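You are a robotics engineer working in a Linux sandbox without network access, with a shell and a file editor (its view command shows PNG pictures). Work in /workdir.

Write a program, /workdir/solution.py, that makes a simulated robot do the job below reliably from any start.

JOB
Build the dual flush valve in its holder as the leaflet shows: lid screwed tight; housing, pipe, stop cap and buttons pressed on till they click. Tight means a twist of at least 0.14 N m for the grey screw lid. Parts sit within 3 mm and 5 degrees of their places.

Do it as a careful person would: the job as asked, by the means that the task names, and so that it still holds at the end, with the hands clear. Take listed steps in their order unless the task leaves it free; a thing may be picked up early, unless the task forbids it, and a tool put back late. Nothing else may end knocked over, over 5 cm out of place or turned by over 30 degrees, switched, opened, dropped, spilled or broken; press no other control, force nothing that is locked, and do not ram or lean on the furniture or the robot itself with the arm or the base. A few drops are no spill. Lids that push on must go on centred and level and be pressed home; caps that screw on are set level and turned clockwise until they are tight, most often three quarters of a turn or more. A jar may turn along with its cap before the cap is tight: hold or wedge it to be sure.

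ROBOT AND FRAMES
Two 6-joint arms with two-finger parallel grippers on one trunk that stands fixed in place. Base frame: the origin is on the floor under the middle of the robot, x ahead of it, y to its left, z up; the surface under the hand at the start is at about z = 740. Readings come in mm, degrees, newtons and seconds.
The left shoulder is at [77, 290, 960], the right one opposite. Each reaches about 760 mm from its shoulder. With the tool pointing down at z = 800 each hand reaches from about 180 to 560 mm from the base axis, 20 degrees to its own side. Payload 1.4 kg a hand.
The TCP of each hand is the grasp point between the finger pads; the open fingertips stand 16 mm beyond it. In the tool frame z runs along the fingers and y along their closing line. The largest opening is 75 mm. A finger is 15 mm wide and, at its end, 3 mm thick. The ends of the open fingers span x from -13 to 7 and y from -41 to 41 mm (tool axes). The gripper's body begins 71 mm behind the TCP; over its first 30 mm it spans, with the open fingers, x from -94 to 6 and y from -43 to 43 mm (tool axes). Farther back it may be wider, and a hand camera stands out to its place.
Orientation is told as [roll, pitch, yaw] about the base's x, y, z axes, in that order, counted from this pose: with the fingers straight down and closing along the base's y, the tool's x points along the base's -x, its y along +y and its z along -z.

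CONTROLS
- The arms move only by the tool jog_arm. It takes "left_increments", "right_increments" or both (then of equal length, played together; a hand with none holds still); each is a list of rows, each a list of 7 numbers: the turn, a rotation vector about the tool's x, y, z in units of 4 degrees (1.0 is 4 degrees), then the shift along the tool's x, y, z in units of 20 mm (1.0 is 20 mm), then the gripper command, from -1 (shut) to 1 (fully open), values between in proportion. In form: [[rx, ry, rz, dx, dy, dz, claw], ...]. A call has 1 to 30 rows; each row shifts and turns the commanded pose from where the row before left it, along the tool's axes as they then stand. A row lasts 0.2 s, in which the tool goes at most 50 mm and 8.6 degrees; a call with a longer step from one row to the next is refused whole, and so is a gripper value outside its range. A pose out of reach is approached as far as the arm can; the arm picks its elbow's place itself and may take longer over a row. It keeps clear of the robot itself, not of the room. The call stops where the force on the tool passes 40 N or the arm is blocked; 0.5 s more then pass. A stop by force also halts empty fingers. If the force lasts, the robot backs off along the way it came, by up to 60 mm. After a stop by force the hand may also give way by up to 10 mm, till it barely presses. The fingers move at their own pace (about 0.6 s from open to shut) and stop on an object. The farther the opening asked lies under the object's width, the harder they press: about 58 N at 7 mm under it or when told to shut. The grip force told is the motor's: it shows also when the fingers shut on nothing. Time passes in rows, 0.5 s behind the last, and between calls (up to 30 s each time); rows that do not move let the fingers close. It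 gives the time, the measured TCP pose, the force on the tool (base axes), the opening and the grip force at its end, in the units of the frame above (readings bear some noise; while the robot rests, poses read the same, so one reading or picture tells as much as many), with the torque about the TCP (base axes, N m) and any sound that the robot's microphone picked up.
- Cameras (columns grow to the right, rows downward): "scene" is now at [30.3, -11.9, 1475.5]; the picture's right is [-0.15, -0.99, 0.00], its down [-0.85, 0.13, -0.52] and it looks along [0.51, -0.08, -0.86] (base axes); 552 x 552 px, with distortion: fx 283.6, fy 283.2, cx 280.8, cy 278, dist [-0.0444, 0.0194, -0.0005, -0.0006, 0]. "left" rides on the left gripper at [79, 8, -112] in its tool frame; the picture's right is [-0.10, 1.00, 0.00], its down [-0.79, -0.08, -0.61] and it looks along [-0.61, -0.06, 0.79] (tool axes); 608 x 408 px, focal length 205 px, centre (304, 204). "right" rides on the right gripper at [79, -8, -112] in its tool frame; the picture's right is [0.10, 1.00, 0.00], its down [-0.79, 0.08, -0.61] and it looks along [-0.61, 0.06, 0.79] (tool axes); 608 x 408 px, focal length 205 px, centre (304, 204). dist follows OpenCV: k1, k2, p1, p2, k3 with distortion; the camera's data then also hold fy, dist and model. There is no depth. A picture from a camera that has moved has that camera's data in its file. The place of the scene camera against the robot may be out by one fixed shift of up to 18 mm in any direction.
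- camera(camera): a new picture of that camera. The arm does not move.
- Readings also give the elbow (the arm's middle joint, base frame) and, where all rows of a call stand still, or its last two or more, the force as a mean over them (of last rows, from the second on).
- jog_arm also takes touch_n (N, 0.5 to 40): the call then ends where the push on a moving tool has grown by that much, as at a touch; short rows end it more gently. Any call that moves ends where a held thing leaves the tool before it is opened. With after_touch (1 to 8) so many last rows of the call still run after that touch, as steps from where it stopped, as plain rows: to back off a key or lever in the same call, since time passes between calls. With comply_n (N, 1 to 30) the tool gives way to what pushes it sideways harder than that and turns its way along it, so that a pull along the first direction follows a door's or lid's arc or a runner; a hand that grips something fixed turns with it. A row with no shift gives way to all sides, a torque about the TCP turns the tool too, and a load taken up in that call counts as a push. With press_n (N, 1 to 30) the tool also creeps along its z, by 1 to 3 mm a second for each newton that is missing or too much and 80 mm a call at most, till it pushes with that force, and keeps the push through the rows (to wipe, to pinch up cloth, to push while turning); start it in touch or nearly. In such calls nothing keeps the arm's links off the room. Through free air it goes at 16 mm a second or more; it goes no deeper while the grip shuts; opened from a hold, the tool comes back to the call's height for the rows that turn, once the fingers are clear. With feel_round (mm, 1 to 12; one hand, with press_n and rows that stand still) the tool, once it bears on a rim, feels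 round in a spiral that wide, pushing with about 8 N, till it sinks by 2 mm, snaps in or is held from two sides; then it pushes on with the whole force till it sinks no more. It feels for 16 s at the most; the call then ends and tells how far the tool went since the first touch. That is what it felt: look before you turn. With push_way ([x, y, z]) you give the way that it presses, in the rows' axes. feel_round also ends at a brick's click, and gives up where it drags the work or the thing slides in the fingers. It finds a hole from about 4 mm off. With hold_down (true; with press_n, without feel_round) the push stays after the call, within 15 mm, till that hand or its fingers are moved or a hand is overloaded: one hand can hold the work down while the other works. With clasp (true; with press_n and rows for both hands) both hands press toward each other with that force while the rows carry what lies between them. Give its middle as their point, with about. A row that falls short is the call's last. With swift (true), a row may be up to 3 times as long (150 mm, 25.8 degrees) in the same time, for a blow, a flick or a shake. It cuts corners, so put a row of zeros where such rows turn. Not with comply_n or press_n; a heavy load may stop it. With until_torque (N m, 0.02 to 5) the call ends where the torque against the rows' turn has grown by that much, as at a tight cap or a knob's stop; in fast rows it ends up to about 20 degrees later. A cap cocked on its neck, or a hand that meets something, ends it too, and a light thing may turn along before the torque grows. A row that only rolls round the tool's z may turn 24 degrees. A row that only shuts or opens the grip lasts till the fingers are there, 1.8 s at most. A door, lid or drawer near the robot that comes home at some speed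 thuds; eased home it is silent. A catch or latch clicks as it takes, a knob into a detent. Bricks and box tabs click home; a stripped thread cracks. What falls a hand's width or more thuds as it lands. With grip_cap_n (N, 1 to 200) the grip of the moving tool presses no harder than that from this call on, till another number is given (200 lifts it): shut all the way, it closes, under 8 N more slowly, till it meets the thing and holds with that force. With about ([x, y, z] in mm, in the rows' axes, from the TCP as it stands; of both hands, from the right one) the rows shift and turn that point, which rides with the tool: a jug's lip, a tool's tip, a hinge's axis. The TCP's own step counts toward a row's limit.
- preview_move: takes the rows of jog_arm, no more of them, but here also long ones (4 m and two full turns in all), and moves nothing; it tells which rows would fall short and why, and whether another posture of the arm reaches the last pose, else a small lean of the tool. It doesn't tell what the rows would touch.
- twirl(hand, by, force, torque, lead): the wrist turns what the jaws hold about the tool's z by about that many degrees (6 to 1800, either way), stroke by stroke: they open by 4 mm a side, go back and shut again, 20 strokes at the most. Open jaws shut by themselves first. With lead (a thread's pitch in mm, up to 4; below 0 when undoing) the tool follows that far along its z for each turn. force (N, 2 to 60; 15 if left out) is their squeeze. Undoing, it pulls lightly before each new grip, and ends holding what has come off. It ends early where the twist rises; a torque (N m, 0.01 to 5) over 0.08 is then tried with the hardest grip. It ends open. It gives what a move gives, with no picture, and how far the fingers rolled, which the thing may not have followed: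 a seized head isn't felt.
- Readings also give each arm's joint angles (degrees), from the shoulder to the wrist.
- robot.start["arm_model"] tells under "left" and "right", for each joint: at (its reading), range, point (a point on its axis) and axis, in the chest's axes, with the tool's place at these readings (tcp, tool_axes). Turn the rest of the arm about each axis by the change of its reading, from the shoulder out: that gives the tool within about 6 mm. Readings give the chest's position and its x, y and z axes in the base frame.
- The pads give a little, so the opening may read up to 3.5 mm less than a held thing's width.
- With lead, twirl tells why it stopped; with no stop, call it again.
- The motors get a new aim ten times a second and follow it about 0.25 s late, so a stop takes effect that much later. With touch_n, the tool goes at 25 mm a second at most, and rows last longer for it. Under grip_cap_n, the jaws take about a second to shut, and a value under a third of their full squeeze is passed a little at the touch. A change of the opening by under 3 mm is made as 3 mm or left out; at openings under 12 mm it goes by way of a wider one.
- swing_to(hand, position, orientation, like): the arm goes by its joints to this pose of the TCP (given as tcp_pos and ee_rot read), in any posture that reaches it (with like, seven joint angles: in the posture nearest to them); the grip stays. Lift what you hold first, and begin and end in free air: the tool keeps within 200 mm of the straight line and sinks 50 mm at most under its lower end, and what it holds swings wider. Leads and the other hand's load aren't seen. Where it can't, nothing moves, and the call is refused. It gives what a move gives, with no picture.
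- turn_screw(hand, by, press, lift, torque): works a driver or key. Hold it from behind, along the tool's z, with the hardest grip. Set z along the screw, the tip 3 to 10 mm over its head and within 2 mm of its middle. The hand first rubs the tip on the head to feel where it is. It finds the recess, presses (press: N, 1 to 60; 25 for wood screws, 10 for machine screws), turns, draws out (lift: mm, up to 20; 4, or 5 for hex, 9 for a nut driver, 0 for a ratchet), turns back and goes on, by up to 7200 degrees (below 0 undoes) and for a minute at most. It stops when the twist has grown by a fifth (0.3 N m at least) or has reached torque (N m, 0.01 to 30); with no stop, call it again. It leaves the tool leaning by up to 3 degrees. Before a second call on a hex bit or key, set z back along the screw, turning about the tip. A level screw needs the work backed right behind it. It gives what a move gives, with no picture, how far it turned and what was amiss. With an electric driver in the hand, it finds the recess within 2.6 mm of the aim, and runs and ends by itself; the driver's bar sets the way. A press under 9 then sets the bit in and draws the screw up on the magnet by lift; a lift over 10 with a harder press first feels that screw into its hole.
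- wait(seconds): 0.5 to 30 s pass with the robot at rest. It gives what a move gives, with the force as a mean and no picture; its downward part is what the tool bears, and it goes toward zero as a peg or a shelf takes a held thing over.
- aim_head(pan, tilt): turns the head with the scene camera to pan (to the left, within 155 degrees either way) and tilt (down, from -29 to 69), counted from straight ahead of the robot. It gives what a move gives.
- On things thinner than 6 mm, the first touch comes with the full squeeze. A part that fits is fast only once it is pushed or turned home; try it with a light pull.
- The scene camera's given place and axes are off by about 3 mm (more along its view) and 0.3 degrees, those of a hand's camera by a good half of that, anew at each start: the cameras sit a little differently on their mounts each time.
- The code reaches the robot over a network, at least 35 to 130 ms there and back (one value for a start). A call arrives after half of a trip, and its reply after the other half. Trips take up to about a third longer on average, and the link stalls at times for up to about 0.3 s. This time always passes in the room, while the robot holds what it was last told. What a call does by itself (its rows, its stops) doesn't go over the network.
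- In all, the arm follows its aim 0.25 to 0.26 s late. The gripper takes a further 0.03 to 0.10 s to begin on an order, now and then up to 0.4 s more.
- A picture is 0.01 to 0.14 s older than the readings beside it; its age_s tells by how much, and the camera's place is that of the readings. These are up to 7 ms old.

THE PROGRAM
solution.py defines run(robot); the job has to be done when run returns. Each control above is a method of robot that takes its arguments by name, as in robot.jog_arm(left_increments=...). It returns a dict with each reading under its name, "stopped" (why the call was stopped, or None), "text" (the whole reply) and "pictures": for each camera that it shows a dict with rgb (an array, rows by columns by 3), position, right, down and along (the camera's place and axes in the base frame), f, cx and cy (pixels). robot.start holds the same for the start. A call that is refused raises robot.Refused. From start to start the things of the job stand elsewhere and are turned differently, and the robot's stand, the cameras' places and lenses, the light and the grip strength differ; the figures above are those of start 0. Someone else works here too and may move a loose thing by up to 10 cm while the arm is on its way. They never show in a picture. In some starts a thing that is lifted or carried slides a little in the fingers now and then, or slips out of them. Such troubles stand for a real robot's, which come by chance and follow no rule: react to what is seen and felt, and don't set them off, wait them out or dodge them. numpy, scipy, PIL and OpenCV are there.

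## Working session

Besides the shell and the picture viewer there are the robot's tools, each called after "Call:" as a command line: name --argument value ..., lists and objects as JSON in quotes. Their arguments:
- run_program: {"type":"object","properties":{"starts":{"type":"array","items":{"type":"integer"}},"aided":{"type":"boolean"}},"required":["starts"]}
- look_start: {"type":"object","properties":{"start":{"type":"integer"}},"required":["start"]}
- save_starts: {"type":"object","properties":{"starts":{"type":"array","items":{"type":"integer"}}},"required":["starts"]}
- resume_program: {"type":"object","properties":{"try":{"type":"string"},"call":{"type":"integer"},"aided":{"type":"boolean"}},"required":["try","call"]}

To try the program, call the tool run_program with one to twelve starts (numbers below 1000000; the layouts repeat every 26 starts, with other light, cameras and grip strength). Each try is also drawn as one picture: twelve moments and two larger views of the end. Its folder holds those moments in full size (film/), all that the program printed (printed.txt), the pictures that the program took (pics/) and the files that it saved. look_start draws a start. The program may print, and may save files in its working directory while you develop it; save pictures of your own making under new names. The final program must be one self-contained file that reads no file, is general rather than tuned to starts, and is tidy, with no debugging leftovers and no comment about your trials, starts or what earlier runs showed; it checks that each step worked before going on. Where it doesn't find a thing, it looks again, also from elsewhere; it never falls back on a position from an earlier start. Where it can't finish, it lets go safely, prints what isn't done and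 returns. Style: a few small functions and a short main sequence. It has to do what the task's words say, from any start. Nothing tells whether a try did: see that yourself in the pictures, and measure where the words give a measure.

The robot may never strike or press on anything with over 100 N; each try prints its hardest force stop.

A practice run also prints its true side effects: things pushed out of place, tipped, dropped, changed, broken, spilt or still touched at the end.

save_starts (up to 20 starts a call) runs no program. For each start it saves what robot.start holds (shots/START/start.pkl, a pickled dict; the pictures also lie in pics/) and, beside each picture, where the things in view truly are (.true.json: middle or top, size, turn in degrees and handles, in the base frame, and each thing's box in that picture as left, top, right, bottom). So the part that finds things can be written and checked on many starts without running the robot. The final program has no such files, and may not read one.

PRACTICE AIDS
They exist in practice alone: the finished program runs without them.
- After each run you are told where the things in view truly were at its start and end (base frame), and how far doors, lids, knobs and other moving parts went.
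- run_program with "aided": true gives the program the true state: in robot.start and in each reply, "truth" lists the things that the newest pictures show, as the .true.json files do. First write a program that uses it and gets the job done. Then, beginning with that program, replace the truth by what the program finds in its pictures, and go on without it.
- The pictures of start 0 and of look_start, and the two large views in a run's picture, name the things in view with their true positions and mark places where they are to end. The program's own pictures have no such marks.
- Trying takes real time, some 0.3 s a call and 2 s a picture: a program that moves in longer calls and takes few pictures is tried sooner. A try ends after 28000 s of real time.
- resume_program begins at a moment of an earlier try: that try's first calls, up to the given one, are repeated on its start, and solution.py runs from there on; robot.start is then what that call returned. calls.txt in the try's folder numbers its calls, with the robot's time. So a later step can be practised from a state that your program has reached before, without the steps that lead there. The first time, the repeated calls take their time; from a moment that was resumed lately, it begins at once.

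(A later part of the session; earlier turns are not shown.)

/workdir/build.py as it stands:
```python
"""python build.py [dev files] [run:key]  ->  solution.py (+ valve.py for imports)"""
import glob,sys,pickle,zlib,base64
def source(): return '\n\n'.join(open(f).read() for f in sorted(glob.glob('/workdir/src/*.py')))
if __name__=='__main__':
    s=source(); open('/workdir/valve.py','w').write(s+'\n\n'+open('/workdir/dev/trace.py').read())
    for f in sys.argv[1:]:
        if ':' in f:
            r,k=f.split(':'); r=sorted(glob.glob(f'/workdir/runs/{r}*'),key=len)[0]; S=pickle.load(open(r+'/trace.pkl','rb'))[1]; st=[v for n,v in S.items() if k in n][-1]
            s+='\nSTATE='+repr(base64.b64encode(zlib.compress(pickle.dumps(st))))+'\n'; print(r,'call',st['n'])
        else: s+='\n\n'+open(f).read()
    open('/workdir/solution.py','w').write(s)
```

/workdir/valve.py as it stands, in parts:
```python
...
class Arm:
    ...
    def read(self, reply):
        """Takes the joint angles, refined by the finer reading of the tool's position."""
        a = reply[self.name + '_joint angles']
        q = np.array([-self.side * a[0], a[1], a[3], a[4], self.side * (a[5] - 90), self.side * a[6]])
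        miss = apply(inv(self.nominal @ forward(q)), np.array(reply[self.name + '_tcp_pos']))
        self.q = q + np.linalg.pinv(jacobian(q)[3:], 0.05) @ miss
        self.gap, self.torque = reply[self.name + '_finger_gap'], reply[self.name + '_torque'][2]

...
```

```bash
cd /workdir && cat dev/trace.py dev/go.py dev/tr.sh dev/st.sh; ls runs | tail -12; ls runs/028_start9
```

```text
import pickle, time, base64, zlib, sys
np.set_printoptions(suppress=True,precision=1,linewidth=200)
NAMES=dict(zip(['valve seat','red seal washer','grey lift tube','blue float','steel ring weight','white valve housing','green float','yellow stop cap','black overflow pipe','grey screw lid','small flush button','large flush button'],STEPS))
PARTS=[HOLDER]+STEPS
TRACE=[]; LOOKS=[]; STATES={}; WORLD=None; TRUTH={}
class Counted:
    def __init__(s,robot): s.r=robot; s.start=robot.start; s.Refused=robot.Refused; s.n=0; s.pics=0
    def __getattr__(s,name):
        def call(**kw):
            s.n+=1; r=getattr(s.r,name)(**kw); s.last=r
            for t in r.get('truth',[]):
                if t['name'] in NAMES: TRUTH[NAMES[t['name']]]=t
            if name!='camera' and said(r['text']) and said(r['text'])!=['taken']: note('   said',said(r['text']))
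            return r
        return call
def said(text): return [l for l in text.split('\n') if l and not l.startswith(('left_','right_','chest','head','time','right joints','left joints'))]
def note(*a): TRACE.append(f'{WORLD.robot.n if WORLD else 0} p{len(LOOKS)} '+' '.join(f'{x:.2f}' if isinstance(x,float) else str(x) for x in a))
_look=World.look
def look(w,arm,seek=(),doubts=None):
    who=sys._getframe(1); body=who.f_locals.get('body') or getattr(who.f_locals.get('self'),'body',None); before=body.T if body and body.known else None
    sc=_look(w,arm,seek,doubts); sc2={b.part:s for b,s in sc.items()}
    ok,jpg=cv2.imencode('.jpg',w.robot.last['pictures'][arm.name]['rgb'][...,::-1],[1,97,cv2.IMWRITE_JPEG_SAMPLING_FACTOR,cv2.IMWRITE_JPEG_SAMPLING_FACTOR_444])
    shot={k:v for k,v in w.robot.last['pictures'][arm.name].items() if k!='rgb'}
    LOOKS.append(dict(jpg=jpg,shot=shot,arm=arm.name,state=state(w,False),scores={p.name:s for p,s in sc2.items()},body=body and body.part.name,truth={p.name:t for p,t in TRUTH.items()},seek=[b.part.name for b in seek]))
    if body and body.known:
        t=TRUTH.get(body.part); b=w.bodies[body.part.base] if body.part.base else body
        ends=np.array([[0,0,0],[0,0,body.shape.high[2]]]) if body.part.symmetry==0 else body.shape.cloud[:30]; jump=0 if before is None else length(apply(body.T,ends)-apply(before,ends)).max()
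        note('   look',body.part.name,sc.get(body),'base',sc.get(b),'gap',round(arm.gap),*(('JUMP',jump) if jump>3 else ()),*(('off',offset(w,body)) if body.part.base and b.known and length(offset(w,body)[:2])<15 else ()),*(('err',body.centre-t['centre'],'true',t['centre'],t['tilt'],t['yaw']) if t else ()))
    return sc
World.look=look
ARM=('q','gap','aim','command','seen_at','opening','way','sag','errors')
def state(w,full=True):
    return dict(cov=w.kalman.cov.copy() if full else None,bare=w.bare.astype(np.float16) if full else None,peg=w.peg_board if full else None,n=w.robot.n,
        arms=[({k:np.copy(getattr(a,k)) if isinstance(getattr(a,k),np.ndarray) else getattr(a,k) for k in ARM},a.foot.local,a.mount.local) for a in w.arms],
        bodies=[(b.local,b.arm and b.arm.name,b.mounted,b.score) for b in w.bodies.values()],seen=[b.lost_at for b in w.bodies.values()])
def restore(w,s):
    if s['cov'] is not None: w.kalman.cov,w.bare,w.peg_board=s['cov'].copy(),s['bare'].astype(np.float32),s['peg']
    for a,(d,f,m) in zip(w.arms,s['arms']):
        a.__dict__.update(d); a.foot.local=f; a.mount.local=m; a.load=None
    for b,(l,a,m,sc) in zip(w.bodies.values(),s['bodies']):
        b.local,b.mounted,b.score=l,m,sc; b.arm=a and w.arms[a=='right']
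        if a: b.arm.load=b
    for b,x in zip(w.bodies.values(),s.get('seen',())): b.lost_at=x if x is None or np.ndim(x)==2 else at(*x)
def keep(w,key): STATES[key]=state(w); note('== state',key)
def begin(robot):
    global WORLD
    r=Counted(robot)
    if 'STATE' in globals():
        s=pickle.loads(zlib.decompress(base64.b64decode(STATE))); r.start={**robot.start,'pictures':s['shots']}
        WORLD=World(r); restore(WORLD,s); r.n=s['n']
    else: WORLD=World(r)
    return WORLD
def finish():
    shots={h:{k:v for k,v in WORLD.robot.start['pictures'][h].items() if k!='rgb'} for h in('left','right')}
    for s in STATES.values(): s['shots']=shots
    open('trace.txt','w').write('\n'.join(TRACE)+'\n'); pickle.dump((LOOKS,STATES),open('trace.pkl','wb'))
def _off(arm):
    b=arm.load
    if b and WORLD and b.known and b.part.base and WORLD.bodies[b.part.base].known:
        o=offset(WORLD,b)
        if length(o[:2])<15: return o
def traced(owner,name,fmt=None):
    f=owner[name] if isinstance(owner,dict) else getattr(owner,name,None)
    if f is None: return
    def g(*a,**k):
        inner=sys._getframe(1).f_code.co_name=='settle'; n=WORLD.robot.n if WORLD else 0
        try: r=f(*a,**k)
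        except Trouble as e:
            if not getattr(e,'told',0): note('  TROUBLE in',name,e); e.told=1
            raise
        if WORLD and not inner:
            if fmt: note(name,*fmt(r,*a))
            else:
                o=_off(next(x for x in a if isinstance(x,Arm)))
                if o is not None: note(' ',name,o,*([f'x{WORLD.robot.n-n}'] if name=='settle' else [next(x for x in a if isinstance(x,Arm)).load.clicked] if name=='press' else []))
        return r
    if isinstance(owner,dict): owner[name]=g
    else: setattr(owner,name,g)
for _n in ('land','slide','settle','dip'): traced(Arm,_n)
for _n in ('press','wiggle'): traced(globals(),_n)
traced(globals(),'stroke',lambda r,arm,path,limit,*a:(' '.join(f'{100*x:.0f}' for x in r),f'/{100*limit:.0f}',*((TRUTH[LID]['yaw'],TRUTH[LID]['centre']) if LID in TRUTH else ())))
traced(globals(),'plan_stroke',lambda r,*a:(r[0].name,r[2],angle_between(r[1][:3,2],-UP)))
traced(globals(),'plan',lambda r,w,b,*a:(b.part.name,r[0].arm.name,'tilt',round(angle_between(r[0].T[:3,2],-UP)),apply(r[0].T,PAD),r[1] is not None and r[1][:2,3]))
_run,_World,_do,_find,_survey,_print=run,World,do_step,find_holder,survey,print
def print(*a): note('PRINT',*a); _print(WORLD.robot.n,*a)
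def do_step(w,body):
    if 'STATE' in globals() and body.mounted: return
    keep(w,body.part.name); return _do(w,body)
def find_holder(w):
    if 'STATE' not in globals(): _find(w)
def survey(w,*a):
    if a or 'STATE' not in globals(): _survey(w,*a)
    if not a: note([(b.part.name[:9],round(float(b.score),2),*([np.round(b.centre-TRUTH[b.part]['centre']).tolist()] if b.known and b.part in TRUTH else [])) for b in w.bodies.values()])
def run(robot):
    global World
    w=begin(robot); t=time.time(); World=lambda r:w
    try: _run(robot)
    finally: finish(); _print(round(time.time()-t),'s',len(LOOKS),'pics',round(time.process_time()),'cpu')
#!/bin/bash
# dev/tr.sh RUN from to [-a]
f=$(ls -d /workdir/runs/$1)/trace.txt
awk -v a=$2 -v b=$3 '$1>=a && $1<=b' $f | sed -e 's/   look/ L/; s/\.0\b//g; s/  */ /g; s/\[ /[/g; s/ \]/]/g; s/\. / /g; s/\.\]/]/g' | cut -c1-${4:-170}
#!/bin/bash
# dev/st.sh RUN : dips and wiggles per part
for d in /workdir/runs/$1_start*; do echo -n "-- ${d##*start}:"; grep -E " (dip|wiggle|press) |== state" $d/trace.txt | sed -e 's/^[0-9]* p[0-9]* *//; s/  */ /g; s/\[ /[/; s/ \]/]/; s/== state \(valve \|seal \|lift \|stop \|overflow \|screw \)\?\([a-z]*\).*/| \2/; s/dip \[[^ ]* [^ ]* /d[/; s/wiggle \[[^ ]* [^ ]* /w[/; s/press .* True/P/; s/press .* False/p/; s/\. / /g; s/\.\]/]/; s/\[//; s/\]//' | tr '\n' ' ' | cut -c1-${2:-600}; echo; done
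026_start6
026_start7
026_start8
027_start3
028_start10
028_start11
028_start12
028_start15
028_start3
028_start5
028_start8
028_start9
calls.txt
film
film.png
pics
printed.txt
solution.py
trace.pkl
trace.txt
```

```bash
cd /workdir && grep -n "state stop cap" runs/028_start9/trace.txt; dev/tr.sh 028_start9 295 375 200; cat /tmp/z.py
```

```text
135:272 p83 == state stop cap
295 p90 slide [-0 0.1 -0.4]
296 p91 L stop cap 0.64 base 0.91 gap 15 JUMP 6.66 off [-0.6 -4.1 4.7] err [-0.4 1.3 1.2] true [446, -53, 864] 0 45.00
297 p91 slide [2.4 -5.7 11.6]
298 p91 wiggle [3.3 0.4 9.2]
300 p91 press [4.4 0.2 9.8] False
302 p91 press [4.2 0.9 10.2] False
303 p91 said ['stops so far: 1, the hardest at 42 N', 'stopped in row 19 (right hand): the force on the tool passed its limit at 42 N (the readings are from after the stop); the commanded pose is now 
304 p91 said ['stops so far: 1, the hardest at 42 N']
304 p91 TROUBLE in press stopped in row 19 (right hand): the force on the tool passed its limit at 42 N (the readings are from after the stop); the commanded pose is now the measured one
304 p91 PRINT Trying again: stopped in row 19 (right hand): the force on the tool passed its limit at 42 N (the readings are from after the stop); the commanded pose is now the measured one.
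305 p91 said ['stops so far: 1, the hardest at 42 N']
306 p91 said ['stops so far: 1, the hardest at 42 N']
307 p91 said ['stops so far: 1, the hardest at 42 N']
307 p91 slide [1.8 -0 45.6]
308 p91 said ['stops so far: 1, the hardest at 42 N']
309 p91 said ['stops so far: 1, the hardest at 42 N']
310 p92 L stop cap 0.76 base None gap 15 JUMP 4.47 err [0.8 2.8 0.7] true [384, -569, 778] 11 -109.00
310 p92 PRINT Trying again: the stop cap has turned in the fingers.
311 p92 said ['stops so far: 1, the hardest at 42 N']
312 p92 said ['stops so far: 1, the hardest at 42 N']
313 p92 said ['stops so far: 1, the hardest at 42 N']
314 p92 said ['stops so far: 1, the hardest at 42 N']
315 p92 said ['stops so far: 1, the hardest at 42 N']
316 p93 L stop cap 0.75 base 0.74 gap 15 err [-2.7 -1.5 1.6] true [310, 0, 780] 4 13.00
317 p93 said ['stops so far: 1, the hardest at 42 N']
318 p93 said ['stops so far: 1, the hardest at 42 N']
319 p93 said ['stops so far: 1, the hardest at 42 N']
320 p93 said ['stops so far: 1, the hardest at 42 N']
321 p93 said ['stops so far: 1, the hardest at 42 N']
321 p93 plan stop cap right tilt 7 [0 0 9.8] False
322 p93 said ['stops so far: 1, the hardest at 42 N']
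323 p94 L stop cap 0.84 base None gap 32 err [-1.7 0.9 -0.5] true [313, -1, 747] 0 12.00
324 p94 said ['stops so far: 1, the hardest at 42 N']
325 p94 said ['stops so far: 1, the hardest at 42 N']
326 p95 L stop cap 0.87 base None gap 32 err [-1.9 0.8 -0.5] true [313, -1, 747] 0 12.00
327 p95 said ['stops so far: 1, the hardest at 42 N']
328 p95 said ['stops so far: 1, the hardest at 42 N']
329 p96 L stop cap 0.82 base None gap 32 err [-1.9 0.9 -0.5] true [313, -1, 747] 0 12.00
330 p96 said ['stops so far: 1, the hardest at 42 N']
331 p96 said ['stops so far: 1, the hardest at 42 N']
332 p97 L stop cap 0.91 base None gap 15 err [-1.4 0.6 -0.7] true [311, -2, 783] 0 12.00
333 p97 said ['stops so far: 1, the hardest at 42 N']
334 p98 L stop cap 0.70 base 0.84 gap 15 off [-6.2 0.5 27.8] err [-0.7 1.3 -1.4] true [442, -52, 891] 0 149.00
335 p98 said ['stops so far: 1, the hardest at 42 N']
335 p98 settle [-0.3 0.8 14.5] x1
336 p99 L stop cap 0.75 base 0.85 gap 15 off [-0.6 0.7 14.8] err [-1.1 0.5 -1.5] true [448, -51, 878] 0 147.00
337 p99 said ['stops so far: 1, the hardest at 42 N']
338 p99 said ['stops so far: 1, the hardest at 42 N']
339 p99 said ['stops so far: 1, the hardest at 42 N']
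340 p99 said ['stops so far: 1, the hardest at 42 N']
341 p99 said ['stops so far: 1, the hardest at 42 N']
342 p99 said ['stops so far: 1, the hardest at 42 N']
342 p99 settle [0.7 0.3 11.5] x6
343 p100 L stop cap 0.69 base 0.86 gap 15 off [0.5 0.5 11.8] err [-1 1.3 -1.5] true [449, -52, 875] 0 147.00
344 p100 said ['stops so far: 1, the hardest at 42 N']
344 p100 dip [-0.7 0.1 7.5]
345 p100 said ['stops so far: 1, the hardest at 42 N']
345 p100 slide [-0.2 0.2 0.4]
346 p101 L stop cap 1.05 base 0.91 gap 15 JUMP 6.74 off [-0 6.5 2.6] err [-0.6 2.9 -0.4] true [448, -52, 863] 0 146.00
347 p101 said ['stops so far: 1, the hardest at 42 N']
348 p101 said ['stops so far: 1, the hardest at 42 N']
349 p101 said ['stops so far: 1, the hardest at 42 N']
350 p101 said ['stops so far: 1, the hardest at 42 N']
351 p101 said ['stops so far: 1, the hardest at 42 N']
352 p101 said ['stops so far: 1, the hardest at 42 N']
353 p101 said ['stops so far: 1, the hardest at 42 N']
354 p101 said ['stops so far: 1, the hardest at 42 N']
355 p101 said ['stops so far: 1, the hardest at 42 N']
356 p101 said ['stops so far: 1, the hardest at 42 N']
357 p102 L stop cap 0.04 base None gap 25 off [-0 -0 0] err [-17.5 -6.2 106.7] true [465, -45, 755] 145 -99.00
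358 p102 said ['stops so far: 1, the hardest at 42 N']
359 p103 L stop cap 0.11 base None gap 25 off [-0 -0 0] err [-17.5 -6.2 106.7] true [465, -45, 755] 145 -99.00
359 p103 PRINT Trying again: the stop cap is not seen at its place.
360 p103 said ['stops so far: 1, the hardest at 42 N']
361 p103 said ['stops so far: 1, the hardest at 42 N']
362 p103 said ['stops so far: 1, the hardest at 42 N']
363 p103 said ['stops so far: 1, the hardest at 42 N']
364 p103 said ['stops so far: 1, the hardest at 42 N']
366 p104 said ['stops so far: 1, the hardest at 42 N']
367 p104 said ['stops so far: 1, the hardest at 42 N']
369 p105 said ['stops so far: 1, the hardest at 42 N']
370 p105 said ['stops so far: 1, the hardest at 42 N']
372 p106 said ['stops so far: 1, the hardest at 42 N']
373 p106 said ['stops so far: 1, the hardest at 42 N']
375 p107 said ['stops so far: 1, the hardest at 42 N']
import sys; sys.path.insert(0,'/workdir/dev'); sys.path.insert(0,'/workdir')
from show import *
w,L,S=load(sys.argv[1]); ids=[int(a) for a in sys.argv[3:]]; k=float(sys.argv[2])
sheet([draw(w,L[i-1],k,380,r,str(i)) for r in (True,False) for i in ids],len(ids))
```

```bash
cd /workdir && python - <<'E'
import re
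p='dev/trace.py'; s=open(p).read()
s=s.replace("'right joints','left joints'))]","'right joints','left joints','stops so far'))]")
open(p,'w').write(s)
E
sed -i "/said \['stops so far: [0-9]*, the hardest at [0-9]* N'\]/d" runs/028_*/trace.txt; dev/tr.sh 028_start9 272 297 200; python build.py; python /tmp/z.py 028_start9 5 90 91 100 101
```

```text
272 p83 L green float 0.79 base 0.87 gap 39 off [-0 -0.2 -1] err [-0.3 1.5 -1.8] true [446, -53, 820] 0 -156.00
272 p83 == state stop cap
272 p83 plan stop cap right tilt 7 [0 0 9.8] False
274 p84 L stop cap 1.01 base 0.82 gap 34 err [0.9 0 -0.5] true [300, -405, 747] 0 -31.00
278 p85 L stop cap 0.97 base 0.81 gap 34 err [1 0.1 -0.5] true [300, -405, 747] 0 -31.00
281 p86 L stop cap 0.91 base 0.85 gap 34 err [1.1 0.2 -0.5] true [300, -405, 747] 0 -31.00
284 p87 L stop cap 0.77 base 0.79 gap 15 err [1.9 -0 -0.2] true [302, -406, 786] 1 -31.00
286 p88 L stop cap 0.78 base 0.88 gap 15 off [-2.1 4 33.9] err [0.4 2 -2.6] true [443, -49, 898] 1 45.00
289 p88 settle [0.8 -0 16.7] x3
290 p89 L stop cap 0.71 base 0.91 gap 15 off [1.2 -0.9 16.3] err [-0.4 2 -2.1] true [447, -54, 880] 1 45.00
292 p89 settle [0.3 0.6 12.6] x2
293 p90 L stop cap 0.89 base 0.89 gap 15 off [0.3 0.6 12.6] err [-0.3 1.4 -1.8] true [446, -52, 876] 1 45.00
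294 p90 dip [-0.9 0.1 5.2]
295 p90 slide [-0 0.1 -0.4]
296 p91 L stop cap 0.64 base 0.91 gap 15 JUMP 6.66 off [-0.6 -4.1 4.7] err [-0.4 1.3 1.2] true [446, -53, 864] 0 45.00
297 p91 slide [2.4 -5.7 11.6]
```

View /workdir/v/a.png

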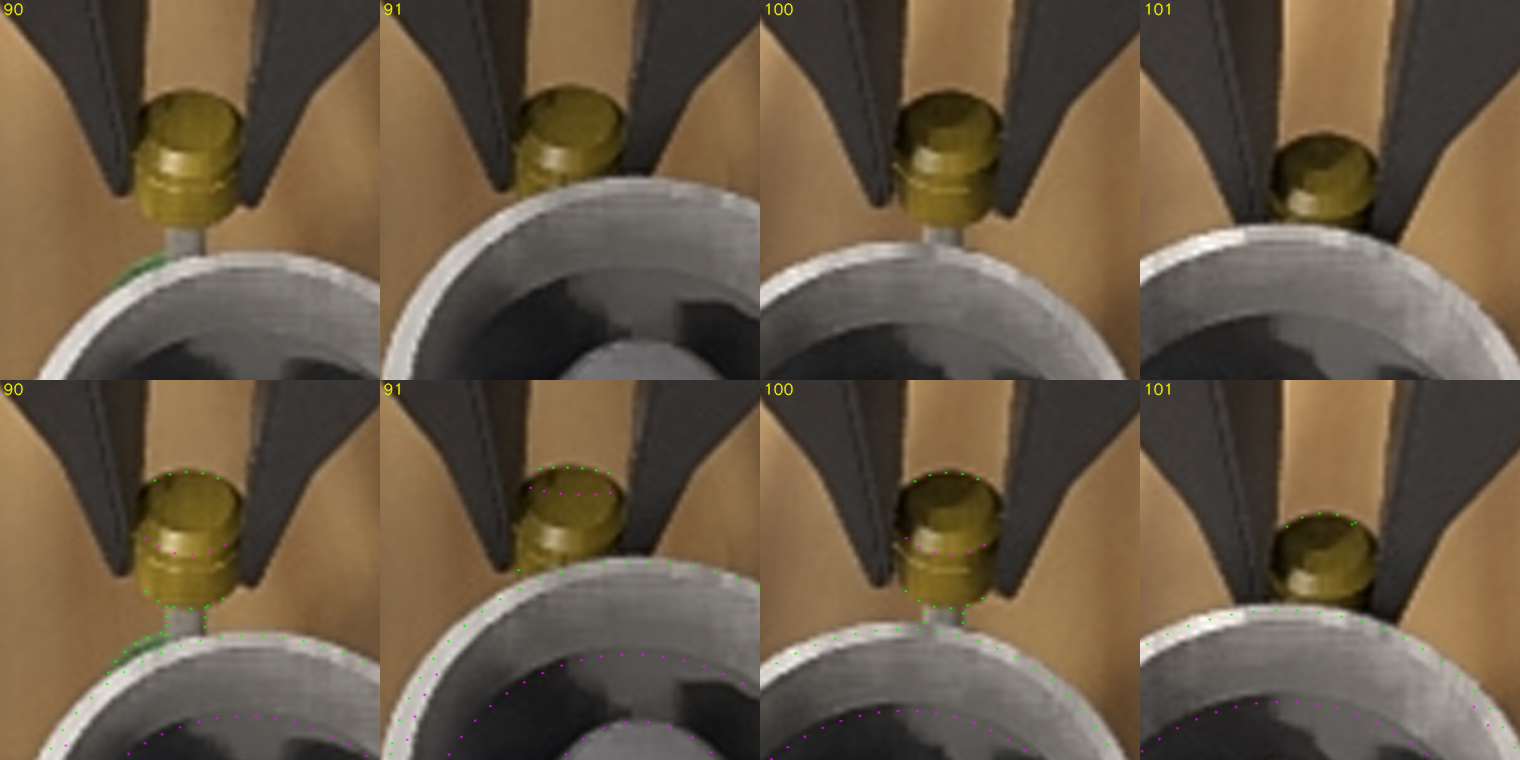

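```bash
cd /workdir && cat /tmp/j.py; cat dev/show.py; cat src/h_paths.py
```

```text
import sys; sys.path.insert(0,'/workdir/dev'); sys.path.insert(0,'/workdir')
from show import *
np.set_printoptions(precision=2)
for run,i,part in (('026_start15',152,SMALL),('026_start5',102,GREEN),('026_start6',84,HOUSING),('026_start15',57,BLUE)):
    w,L,S=load(run); restore(w,L[i-2]['state']); a=w.arms[L[i-1]['arm']=='right']; b=w.bodies[part]
    loc=inv(a.tool)@b.T
    restore(w,L[i-1]['state']); after=b.local; b.local=loc; pic=Picture(shot_of(L[i-1]),a); cam=a.tool@a.mount.local
    print(run,i,part.name,'jump',twist(after@inv(loc))[:3],apply(after,b.shape.middle)-apply(loc,b.shape.middle))
    for name,d in (('tight',[.7,1.5,1,.4,.5,.8]),('y',[.7,1.5,3,.4,3,.8]),('SLID',SLID),('SLIDx1',[1,8,1,1,.2,5]),('pitch3',[1,3,1,3,.2,5])):
        f=pic.fit(part,inv(cam)@b.T,b.noise(b.T,d)+b.roughness,w.others([b],cam)); T=a.mount.local@f.T
        print('  ',name,round(f.score,2),twist(T@inv(loc))[:3],apply(T,b.shape.middle)-apply(loc,b.shape.middle))
"""python dev/show.py RUN i j k ... [-z]: overlays of a traced try's looks -> v/a.png (-z: zoom on the handled part, -r: raw beside)"""
import sys,glob; sys.path.insert(0,'/workdir')
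from valve import *
import valve
def load(run):
    r=sorted(glob.glob(f'/workdir/runs/{run}*'),key=len)[0]; L,S=pickle.load(open(r+'/trace.pkl','rb'))
    class R: start=pickle.load(open('/workdir/shots/0/start.pkl','rb')); n=0
    return World(R),L,S
def shot_of(l): return {**l['shot'],'rgb':cv2.imdecode(l['jpg'],1)[...,::-1].copy()}
def draw(w,l,k=1.0,zoom=0,raw=False,label=''):
    restore(w,l['state']); a=w.arms[l['arm']=='right']; shot=shot_of(l); pic=Picture(shot,a); cam=a.tool@a.mount.local
    im=cv2.resize(shot['rgb'][...,::-1],None,fx=k,fy=k,interpolation=cv2.INTER_CUBIC)
    for b in [] if raw else w.known():
        e=pic.edges(b.shape,inv(cam)@b.T,w.others([b],cam))
        for u,o in zip(e.pixels,e.outer):
            if o or k>2: cv2.circle(im,tuple(int(x) for x in ((u+.5)*k-.5)*16),8,(0,255,0) if o else (255,0,255),-1,cv2.LINE_AA,4)
        s=l['scores'].get(b.part.name)
        if len(e.pixels) and not zoom: cv2.putText(im,b.part.name.replace('valve ','')[:5]+(' %.2f'%s if s is not None else ''),tuple(int(x*k) for x in e.pixels.max(0)),0,.4,(255,255,255),1,cv2.LINE_AA)
    if zoom:
        b=[b for b in w.known() if b.part.name==l['body']]
        c=pic.project(apply(inv(cam),b[0].T[:3,3])) if b else np.array([304,180])
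        im=cv2.getRectSubPix(im,(zoom,zoom),tuple(float(x) for x in np.clip(c,60,[548,348])*k))
    im=im[::-1,::-1].copy() if zoom else im
    cv2.putText(im,label,(3,14),0,.5,(0,255,255),1,cv2.LINE_AA); return im
def sheet(ims,n,f='/workdir/v/a.png'):
    ims=list(ims); ims+=[ims[0]*0]*(-len(ims)%n); cv2.imwrite(f,np.vstack([np.hstack(ims[i:i+n]) for i in range(0,len(ims),n)]))
if __name__=='__main__':
    w,L,S=load(sys.argv[1]); ids=[j for a in sys.argv[2:] if a[0]!='-' for j in (range(int(a.split('-')[0]),int(a.split('-')[-1])+1))]
    raws=(True,False) if '-r' in sys.argv else (True,) if '-R' in sys.argv else (False,)
    if '-z' in sys.argv: sheet([draw(w,L[i-1],2.6,400,r,str(i)) for i in ids for r in raws],min(4,len(ids)*len(raws)))
    else: sheet([draw(w,L[i-1],1 if len(ids)>2 else 1.5,0,r,str(i)) for i in ids for r in raws],min(3,len(ids)*len(raws)))
# ---------------------------------------------------------------- room to move

def bench(world):
    """The holder's pose, turned so that its y points away from the robot."""
    T = world.bodies[HOLDER].T
    return T @ at(yaw=180 * (T[0, 1] < 0))


def leaflet_cloud(world):
    """A slope behind the holder that covers the leaning leaflet, except where the table is seen to be bare."""
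    x, z = np.meshgrid(np.arange(-290.0, 320, 12), np.arange(0.0, 280, 12))
    cloud = apply(bench(world), stack(x, 175 + 0.55 * z, z).reshape(-1, 3))
    unknown = np.all([world.bare < 0.5] + [length(GRID - body.centre) > body.shape.reach + 25
                                           for body in world.known()], axis=0)
    covered = cv2.dilate(cv2.erode(np.float32(unknown), np.ones((13, 13))), np.ones((17, 17)))
    return cloud[sample(1 - covered, (cloud - GRID[0, 0])[:, 1::-1] / 5) < 0.5]


class Room:
    """Everything that a moving arm has to keep clear of."""

    def __init__(self, world, *but):
        clouds = [apply(body.T, body.shape.cloud) for body in world.known() if body not in but and not body.arm]
        clouds += [apply(body.lost_at, body.shape.cloud) for body in world.bodies.values()
                   if not body.known and body.lost_at is not None]
        if world.bodies[HOLDER].known:
            clouds.append(leaflet_cloud(world))
        self.points = np.vstack(clouds + [world.peg_board, np.zeros((1, 3))])
        self.tree = cKDTree(self.points)

    def nearest(self, points):
        return self.tree.query(points, distance_upper_bound=100)[0].clip(0, 100)

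    def for_hand(self, arm, tools, gap):
        """How far the hand is from the nearest thing on the table, for each pose."""
        corners = apply(tools, hand_corners(gap))
        low, high = corners.min(1) - 25, corners.max(1) + 25
        points = self.points[((self.points > low.min(0)) & (self.points < high.max(0))).all(1)]
        which, point = np.nonzero(((points > low[:, None]) & (points < high[:, None])).all(2))
        local = np.einsum('ni,nij->nj', points[point] - tools[which, :3, 3], tools[which, :3, :3])
        clear = np.full(len(tools), 25.0)
        np.minimum.at(clear, which, hand_distance(local, gap, arm.side))
        return clear

    def for_arm(self, arm, q):
        """The same for the forearm and the wrist, and between the hand and the robot's trunk."""
        _, _, elbow, wrist, knuckle, _, tool = joint_frames(q)
        line = np.linspace(elbow[:, :3, 3], wrist[:, :3, 3], 5, axis=1)
        spots = apply(arm.foot.local, np.concatenate([line, apply(knuckle, np.array([(0.0, 0, 0), (65, 0, 0)]))], 1))
        trunk = trunk_distance(apply(arm.nominal @ tool, hand_corners(WIDEST)))
        return np.minimum(self.nearest(spots).min(1) - 45, trunk.min(1))

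    def clearance(self, arm, q):
        """Least room about the arm and its load, for each set of joint angles."""
        tools, gap = arm.tool_at(q), max(arm.gap, arm.opening)
        clear = [self.for_hand(arm, tools, gap), self.for_arm(arm, q), hand_height(tools, gap)]
        if arm.load:
            points = apply(tools @ arm.load.local, arm.load.shape.cloud[:100])
            clear += [self.nearest(points).min(1) - 3, points[..., 2].min(1) - TABLE]
        return np.min(clear, axis=0)


def hand_height(tools, gap):
    return apply(tools, hand_corners(gap))[..., 2].min(-1) - TABLE


def raised(q):
    """The same posture lifted by ever more, from the shoulder alone or drawn in as well."""
    lifts = [(0, 0), (7, 0), (15, 0), (25, 0), (38, 0), (14, 9), (29, 18), (48, 30), (15, 16), (30, 30)]
    return [(q + [0, -shoulder, elbow, 0, 0, 0]).clip(LOWEST, HIGHEST) for shoulder, elbow in lifts]


def route(world, arm, goal):
    """Joint angles on a way to the goal that keeps clear of everything, lifting no more than is needed."""
    room, start = Room(world), arm.q
    ends = arm.tool_at(np.array([start, goal]))[:, :3, 3]
    allowed = room.clearance(arm, np.array([start, goal])) - 2

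    def shortfall(a, b):
        q = joint_line(a, b, 20)
        away = length(arm.tool_at(q)[:, None, :3, 3] - ends)
        return max(0, (np.minimum(24, (allowed + 0.25 * away).min(1)) - room.clearance(arm, q)).max())

    ups = [(shortfall(start, q), i, q) for i, q in enumerate(raised(start))]
    downs = [(shortfall(goal, q), i, q) for i, q in enumerate(raised(goal))]
    best = (np.inf, None)
    for up, down in sorted(((u, d) for u in ups for d in downs),
                           key=lambda ud: abs(ud[0][2] - start).sum() + abs(ud[1][2] - goal).sum()):
        if max(up[0], down[0]) < best[0]:
            best = min(best, (max(up[0], down[0], shortfall(up[2], down[2])), [start, up[2], down[2], goal]),
                       key=lambda item: item[0])
    if best[0] > 17:
        raise Trouble('there is no clear way for the arm')
    legs = [joint_line(a, b, 32) for a, b in zip(best[1], best[1][1:]) if np.any(a != b)]
    return np.vstack([np.vstack([leg, leg[-1]]) for leg in legs] or [goal])


def park(world, arm):
    """Folds the arm away to its own side."""
    folded = np.array([50 * arm.side, -5, 98, 72, 0, 0])
    if np.abs(arm.q - folded).max() > 6:
        arm.follow(route(world, arm, folded), rest=0)


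def travel(world, arm, q):
    for other in world.arms:
        if other is not arm:
            park(world, other)
    arm.follow(route(world, arm, q), rest=2)


def view(world, target, distance, turn):
    """Brings a hand camera to where it sees the target, as steeply as may be. Returns that arm, or None."""
    grids = np.meshgrid(np.arange(-90, 91, 15), np.arange(-10, 51, 5), (1, 1.2, 1.4), (-0.25, 0.05))
    offset, tilt, far, aside = (grid.ravel() for grid in grids)
    cost = np.abs(tilt + 8) + 70 * far + 0.3 * np.abs(offset - turn) + 50 * aside
    back = distance * far[:, None] * unit(stack(aside, 0, 1))
    room, choices = Room(world), []
    for arm in world.arms:
        tools = at(*target, TABLE, heading(target - arm.foot.local[:2, 3]) + offset) @ pitched(180 - tilt)
        q = arm.joints_for(tools @ pose(shift=-arm.mount.local[:3, 3] - back))
        choices += [(cost[i] + 0.1 * abs(q[i, 0]), arm, q[i]) for i in np.flatnonzero(leeway(q) > 4)]
    for _, arm, q in sorted(choices, key=lambda choice: choice[0]):
        if room.clearance(arm, q[None])[0] > 24:
            with suppress(Trouble):
                travel(world, arm, q)
                return arm
            break
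    return None


def look_at(world, target, turn=0):
    """Searches about a spot on the table for all parts that are not yet surely found."""
    arm = view(world, target, 285, turn)
    if arm:
        world.look(arm, [body for body in world.bodies.values() if body.score < 0.9 and not body.mounted])


def find_holder(world):
    holder = world.bodies[HOLDER]
    for arm in world.arms:
        world.look(arm, [holder])
    for turn in (0, 50, -50):
        for y in (0, -200, 200, -100, 100, -300, 300):
            arm = holder.score < (FOUND if turn else 0.8) and view(world, np.array([440.0, y]), 300, turn)
            if arm:
                world.look(arm, [holder])
    if not holder.known:
        raise Trouble('the holder was not found')


def bench_spots(world, across):
    return apply(bench(world), np.array([(x, y, 0.0) for x in across for y in (-130, 70)]))[:, :2]


def locate(world, *bodies):
    """Looks for parts until all are known: where they were lost, then all over the table from other sides."""
    views = [(body.lost_at[:2, 3], turn) for body in bodies if body.lost_at is not None for turn in (0, 60, -60)]
    views += [(spot, turn) for turn in (45, -45) for spot in bench_spots(world, (0, 200, 400, -200, -400))]
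    for spot, turn in views:
        if not all(body.known for body in bodies):
            look_at(world, spot, turn)
    return all(body.known for body in bodies)


def survey(world):
    """Finds the holder, the parts and the peg board that two of them lie on."""
    find_holder(world)
    for spot in bench_spots(world, (290, 100, -100, -290)):
        look_at(world, spot)
    locate(world, *world.bodies.values())
    world.bodies[HOLDER].mounted = True
    washer, pipe = world.bodies[WASHER], world.bodies[PIPE]
    if washer.known and pipe.known:
        world.peg_board = apply(at(*washer.centre[:2], TABLE, heading(pipe.centre - washer.centre)), PEG_BOARD.cloud)
```

```bash
cd /workdir && cat src/i_plans.py; cat src/c_kinematics.py
```

```text
# ---------------------------------------------------------------- choosing grasps

YAWS = np.arange(0, 360, 15)
DETOUR = 6.0  # the cost of setting a part down to take it anew


@dataclass
class Grasp:
    arm: Arm
    T: np.ndarray  # the tool's pose in the part's frame
    width: float
    rise: float    # how far over it the fingers clear the part


def crowding(clearance):
    return np.where(clearance > -1.5, 16 * np.exp(-clearance.clip(-2) / 2.2), np.inf)


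def slant(tools):
    """How far the fingers are from pointing straight down."""
    return 180 - tilt_of(tools)


@lru_cache(maxsize=None)
def grasps(part, lying=False):
    """For each grip, its tool poses in the part's frame by yaw and tilt, and what each costs.

    A camera that looks along the axis of a round part can't tell how the part leans."""
    tilts = np.arange(-142.5, 143, 7.5) if lying else np.r_[-45:40:7.5, 42:61:3]
    lean = pitched(180 - tilts) @ pose(shift=-PAD)
    lean = at(z=(-apply(lean, FINGERTIP)[..., 2].min(1)).clip(6, 9)) @ lean
    poses = np.array([at(grip.x, 0, grip.z, YAWS)[:, None] @ lean for grip in part.grips])
    costs = np.array([np.where(np.isin(YAWS, grip.yaws or YAWS), grip.cost, np.inf) for grip in part.grips])
    off_axis = angle_between(apply(poses, CAMERA_BODY) - part.shape.middle, UP)
    costs = costs[..., None] + (part.symmetry < 360) * part.shape.high[2] / 20 * np.exp(-(off_axis / 18) ** 2)
    for grip, tools, cost in zip(part.grips, poses, costs):
        for rise in (0, 15, 30):
            points = apply(inv(at(z=rise) @ tools), part.shape.cloud[:400])
            cost += crowding(hand_distance(points, grip.width + 14, 0).min(-1)) / 3
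    return poses, costs


def strain(arm, tools, gap, rise, room):
    """How awkward it is to come down by `rise` to each tool pose; infinite where it can't be done."""
    flat = tools.reshape(-1, 4, 4)
    cost = np.full(len(flat), np.inf)
    ok = np.flatnonzero((slant(flat) < 66) & (hand_height(flat, gap) > 0.5))
    ok = ok[leeway(arm.joints_for(flat[ok])) > 1.5]
    free = np.minimum(leeway(arm.joints_for(flat[ok])), leeway(arm.joints_for(lifted(flat[ok], rise))) + 1)
    ok, free = ok[free > 1.5], free[free > 1.5]
    if len(ok):
        stages = [lifted(flat[ok], z) for z in np.linspace(0, rise, int(rise / 20) + 2)]
        clear = [room.for_hand(arm, stage, gap) for stage in stages]
        clear += [room.for_arm(arm, arm.joints_for(stage)) for stage in (stages[0], stages[-1])]
        clear += [apply(flat[ok], CAMERA_BODY)[:, 2] - TABLE - 20]
        cost[ok] = 8 / free + (slant(flat[ok]) / 45) ** 2 + (flat[ok, 2, 1] / 0.3) ** 2 + crowding(np.min(clear, axis=0))
    return cost.reshape(tools.shape[:-2])


def rise_over(part, T, grip):
    return max(36, apply(T, part.shape.cloud)[:, 2].max() - apply(T, np.array([grip.x, 0, grip.z]))[2] + 14)


def taking(room, arm, part, T, tools, grip):
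    """The cost of taking the part at T with each of these tool poses, given in its own frame."""
    return strain(arm, T @ tools, min(grip.width + 16, WIDEST), rise_over(part, T, grip), room)


def home_yaws(part):
    return YAWS[YAWS % (part.symmetry or 15) == 0]


def blindness(world, arm, tools, target, but):
    """The cost of each tool pose from which something hides the target from the hand's camera."""
    eyes = apply(tools, arm.mount.local[:3, 3]).reshape(-1, 3)
    hidden = [body.shape.hides(apply(inv(body.T), eyes), apply(inv(body.T), target))
              for body in world.known() if body is not but]
    return 5 * np.any(hidden, axis=0).reshape(tools.shape[:-2])


def mounting(world, arm, part, tools, width):
    """The cost of mounting the part with each tool pose, and the height over its place at which to let go."""
    body, heights = world.bodies[part], np.array(part.release)
    room = Room(world, body)
    costs = np.array([strain(arm, at(z=z) @ tools, width + 8, part.entry + 22 - z, room) + z / 15 for z in heights])
    blind = blindness(world, arm, at(z=part.snug + 5) @ tools, apply(world.home(part), UP * (part.snug + 2)), body)
    return costs.min(0) + blind + (slant(tools) / (20 if part.clicks else 40)) ** 2, heights[costs.argmin(0)]


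def free_rests(world, body, T):
    """The part as it rests at T, turned every way, at places on the bare table with room all round."""
    room = cv2.distanceTransform(np.uint8(world.bare > 0.5), cv2.DIST_L2, 5) * 5
    need = 45 if tilt_of(T) < 45 else 15 + body.shape.reach
    spots = GRID[::3, ::3][room[::3, ::3] > need]
    clear = Room(world, body).nearest(spots + 15 * UP)
    spots, clear = spots[clear > need + 10], clear[clear > need + 10]
    reach = np.min([length((spots - arm.foot.local[:3, 3])[:, :2]) for arm in world.arms], axis=0)
    merit = clear.clip(0, 90) - 0.3 * np.abs(reach - 420) - 0.1 * length(spots - world.bodies[HOLDER].T[:3, 3])
    chosen = []
    for spot in spots[np.argsort(-merit)]:
        if len(chosen) < 8 and all(length(spot - other) > 80 for other in chosen):
            chosen.append(spot)
    T = at(*-apply(T, body.shape.middle)[:2]) @ T
    return np.array([at(x, y, 0, YAWS) @ T for x, y, _ in chosen]).reshape(-1, 4, 4)


def plan(world, body):
    """The grasp for the part's next move, and the pose to set it down at if it can't go home at once."""
    part, room = body.part, Room(world)
    poses, costs = grasps(part, tilt_of(body.T) > 45)

    def table(rate):
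        """Costs by arm, grip, yaw and tilt."""
        return np.array([[rate(arm, tools, grip) for grip, tools in zip(part.grips, poses)]
                         for arm in world.arms]) + costs

    take = table(lambda arm, tools, grip: taking(room, arm, part, body.T, tools, grip)
                 + blindness(world, arm, body.T @ tools, body.centre, body))
    give = table(lambda arm, tools, grip: mounting(world, arm, part, world.home(part) @ tools, grip.width)[0])
    give = np.min([np.roll(give, -yaw // 15, axis=2) for yaw in home_yaws(part)], axis=0)
    total, rest = take + give, None
    if total.min() > 2 * DETOUR:
        total, rest = by_detour(world, body, table, take, give)
    if np.isinf(total.min()):
        raise Trouble(f'no arm can bring the {part.name} to its place')
    arm, grip, yaw, tilt = np.unravel_index(total.argmin(), total.shape)
    T, grip = poses[grip, yaw, tilt], part.grips[grip]
    return Grasp(world.arms[arm], T, grip.width, rise_over(part, body.T, grip)), rest


def by_detour(world, body, table, take, give):
    """The cost of each first grasp if the part may be set down on its way, and the best first resting pose."""
    room, rests = Room(world, body), free_rests(world, body, resting(body.part, 0))

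    def stop(rest):
        return table(lambda arm, tools, grip: taking(room, arm, body.part, rest, tools, grip))

    stops = [np.roll(first, -turn, axis=2) for first in map(stop, rests[::len(YAWS)]) for turn in range(len(YAWS))]
    if tilt_of(body.T) > 45:
        lying = free_rests(world, body, body.T)[::2]
        rests, stops = np.vstack([rests, lying]), stops + [stop(rest) for rest in lying]
    if not stops:
        return take + give, None
    stops, onward = np.reshape(stops, (len(rests), -1)), give.ravel()
    for _ in range(3):
        through = stops + (stops + onward).min(1, keepdims=True) + DETOUR
        onward = np.minimum(give.ravel(), through.min(0))
    best = np.argmin(take.ravel() + onward)
    rest = None if onward[best] == give.flat[best] else rests[through[:, best].argmin()]
    return take + onward.reshape(take.shape), rest
# ---------------------------------------------------------------- arm and gripper

JOINT_AXES = np.eye(3)[[2, 1, 1, 1, 0, 2]]
LINKS = [np.eye(4), at(x=20), at(z=264) @ pitched(-90), at(245, 0, 60) @ pitched(-90), at(z=-74), np.eye(4)]
WRIST_TO_TOOL = at(-44, 0, -166.3) @ pitched(180)
LOWEST = np.array([-125, -86, 19, -87, -87, -117])
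HIGHEST = np.array([125, 116, 160, 87, 87, 117])
STIFFNESS = np.array([80, 80, 80, 10, 10, 10]) * 1000 * RAD  # N mm for each degree
WIDEST = 75.0

# The gripper in slices along the tool's z: its least x, its greatest x and half its width or a finger's thickness.
SLICES, BACKS, FRONTS, THICKNESS = np.array([
    (-240, -80, -10, 34), (-180, -79, -11, 34), (-130, -77, -12, 34), (-86, -76, -12, 34), (-85, -92, 2, 46),
    (-72, -95, 7, 24), (-50, -96, 7, 23), (-42, -70, 7, 18), (-30, -51, 7, 13), (-10, -30, 6.5, 6.5), (0, -20, 6, 4.5),
    (16, -6, 4.5, 2.5)]).T
CAMERA_BODY = np.array([86.0, 0.0, -121.0])
PAD = np.array([-2.0, 0.0, 10.0])  # the middle of the finger pads
FINGERTIP = np.array([(4.5, 0, 16), (-6, 0, 16), (-20, 0, 0)])


class FingerOutline:
    """The outline of the two fingers as their camera sees it: up the pad's far edge and down the finger's back."""

    CORNERS = np.array([(-44.3, 2.2, -28.2), (-19.3, 0.1, -3.2), (-5.3, -0.1, 12.8), (10.1, -0.6, 12.8),
                        (6.7, 5.4, -3.2), (7.2, 6.7, -13.2), (7.7, 14.4, -33.2), (7.7, 21.2, -49.2)])
    cloud = np.zeros((0, 3))

    def __init__(self, gap):
        finger = self.CORNERS + [0, gap / 2, 0]
        sides = [*zip(finger, finger[1:]), *zip(finger[1:] * [1, -1, 1], finger * [1, -1, 1])]
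        self.rows = np.vstack([stack(*(a + (b - a) * spaced(length(b - a))).T, *(b - a)) for a, b in sides])

    def outline(self, eye):
        points, along = self.rows[:, :3], self.rows[:, 3:]
        return points, unit(np.cross(along, eye - points)), np.ones(len(points), bool)


def lifted(T, height):
    """A tool's pose drawn back upwards, but square to the fingers' closing line."""
    closing = T[..., :3, 1]
    return pose(shift=np.asarray(height)[..., None] * unit(UP - closing * closing[..., 2:])) @ T


def joint_frames(q):
    """Poses of the six joints and of the tool, from the foot of the arm."""
    frames, T = [], np.eye(4)
    for i, link in enumerate(LINKS):
        T = T @ link @ pose(q[..., i, None] * JOINT_AXES[i])
        frames.append(T)
    return frames + [T @ WRIST_TO_TOOL]


def forward(q):
    return joint_frames(q)[-1]


def jacobian(q):
    """Twist of the tool, in its own axes, for a degree of each joint."""
    *frames, tool = joint_frames(q)
    return np.column_stack([adjoint(inv(T) @ tool)[:, :3] @ axis for T, axis in zip(frames, JOINT_AXES)])


def inverse(T):
    """Joint angles for tool poses. Beyond reach, the elbow's angle goes on falling by a degree for each mm."""
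    wrist = T @ inv(WRIST_TO_TOOL)
    azimuth = heading(wrist[..., :3, 3])
    W = at(yaw=-azimuth) @ wrist
    pitch = np.arctan2(W[..., 0, 2], W[..., 2, 2])
    lean, roll = -np.arcsin(W[..., 1, 2].clip(-1, 1)), np.arctan2(W[..., 1, 0], W[..., 1, 1])
    r, z = W[..., 0, 3] - 20 + 74 * np.sin(pitch), W[..., 2, 3] + 74 * np.cos(pitch)
    span, upper, lower = np.hypot(r, z), 264, np.hypot(245, 60)
    bend = np.arccos(((span ** 2 - upper ** 2 - lower ** 2) / (2 * upper * lower)).clip(-1, 1))
    shoulder = np.arctan2(r, z) - np.arctan2(lower * np.sin(bend), upper + lower * np.cos(bend))
    elbow = bend + np.arctan2(60, 245) - RAD * np.maximum(span - upper - lower, 0)
    return stack(azimuth, *np.degrees([shoulder, elbow, pitch + np.pi - shoulder - elbow, lean, roll]))


def leeway(q):
    """Degrees to the nearest joint limit; those of a nearly straight elbow count for less."""
    return np.minimum((q - LOWEST) / [1, 1, 3, 1, 1, 1], HIGHEST - q).min(-1)


def gripper_distance(p, gap):
    """Distance from the gripper, roughly, of points in the tool's frame."""
    x, y, z = p[..., 0], np.abs(p[..., 1]), p[..., 2]
    outer = np.interp(z, SLICES, THICKNESS + gap / 2 * (SLICES > -80))
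    across = np.maximum(y - outer, np.minimum(gap / 2 - y, z + 57))
    along = np.maximum(x - np.interp(z, SLICES, FRONTS), 0.7 * (np.interp(z, SLICES, BACKS) - x))
    return np.maximum(np.maximum(across, along), np.maximum(z - 16, -240 - z))


def hand_distance(p, gap, side):
    """The same for the gripper together with its camera and the camera's stalk."""
    p = p - [0, 8 * side, 0]
    stalk = np.maximum(np.hypot(p[..., 1], p[..., 2] + 116) - 8, np.abs(p[..., 0] - 35) - 50)
    return np.minimum(gripper_distance(p + [0, 8 * side, 0], gap), np.minimum(stalk, length(p - CAMERA_BODY) - 19))


def hand_corners(gap):
    """The hand's outermost points."""
    y = THICKNESS + gap / 2 * (SLICES > -80)
    corners = [stack(x, side * y, SLICES) for x in (BACKS, (BACKS + FRONTS) / 2, FRONTS) for side in (-1, 1)]
    return np.vstack(corners + [CAMERA_BODY + [(x, y, z) for x, z in ((2.5, 16.5), (17, -2.5)) for y in (-20, 20)]])


def trunk_distance(p):
    """Distance of points from the zone about the robot's chest and shoulders that it keeps its hands out of."""
    x, y, z = p[..., 0], np.abs(p[..., 1]), p[..., 2]
    chest = np.maximum(np.maximum(x - 166, y - 442), z - 860)
    return np.minimum(chest, np.maximum(np.hypot(x - 60, y - 300) - 70, z - 1080))
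```

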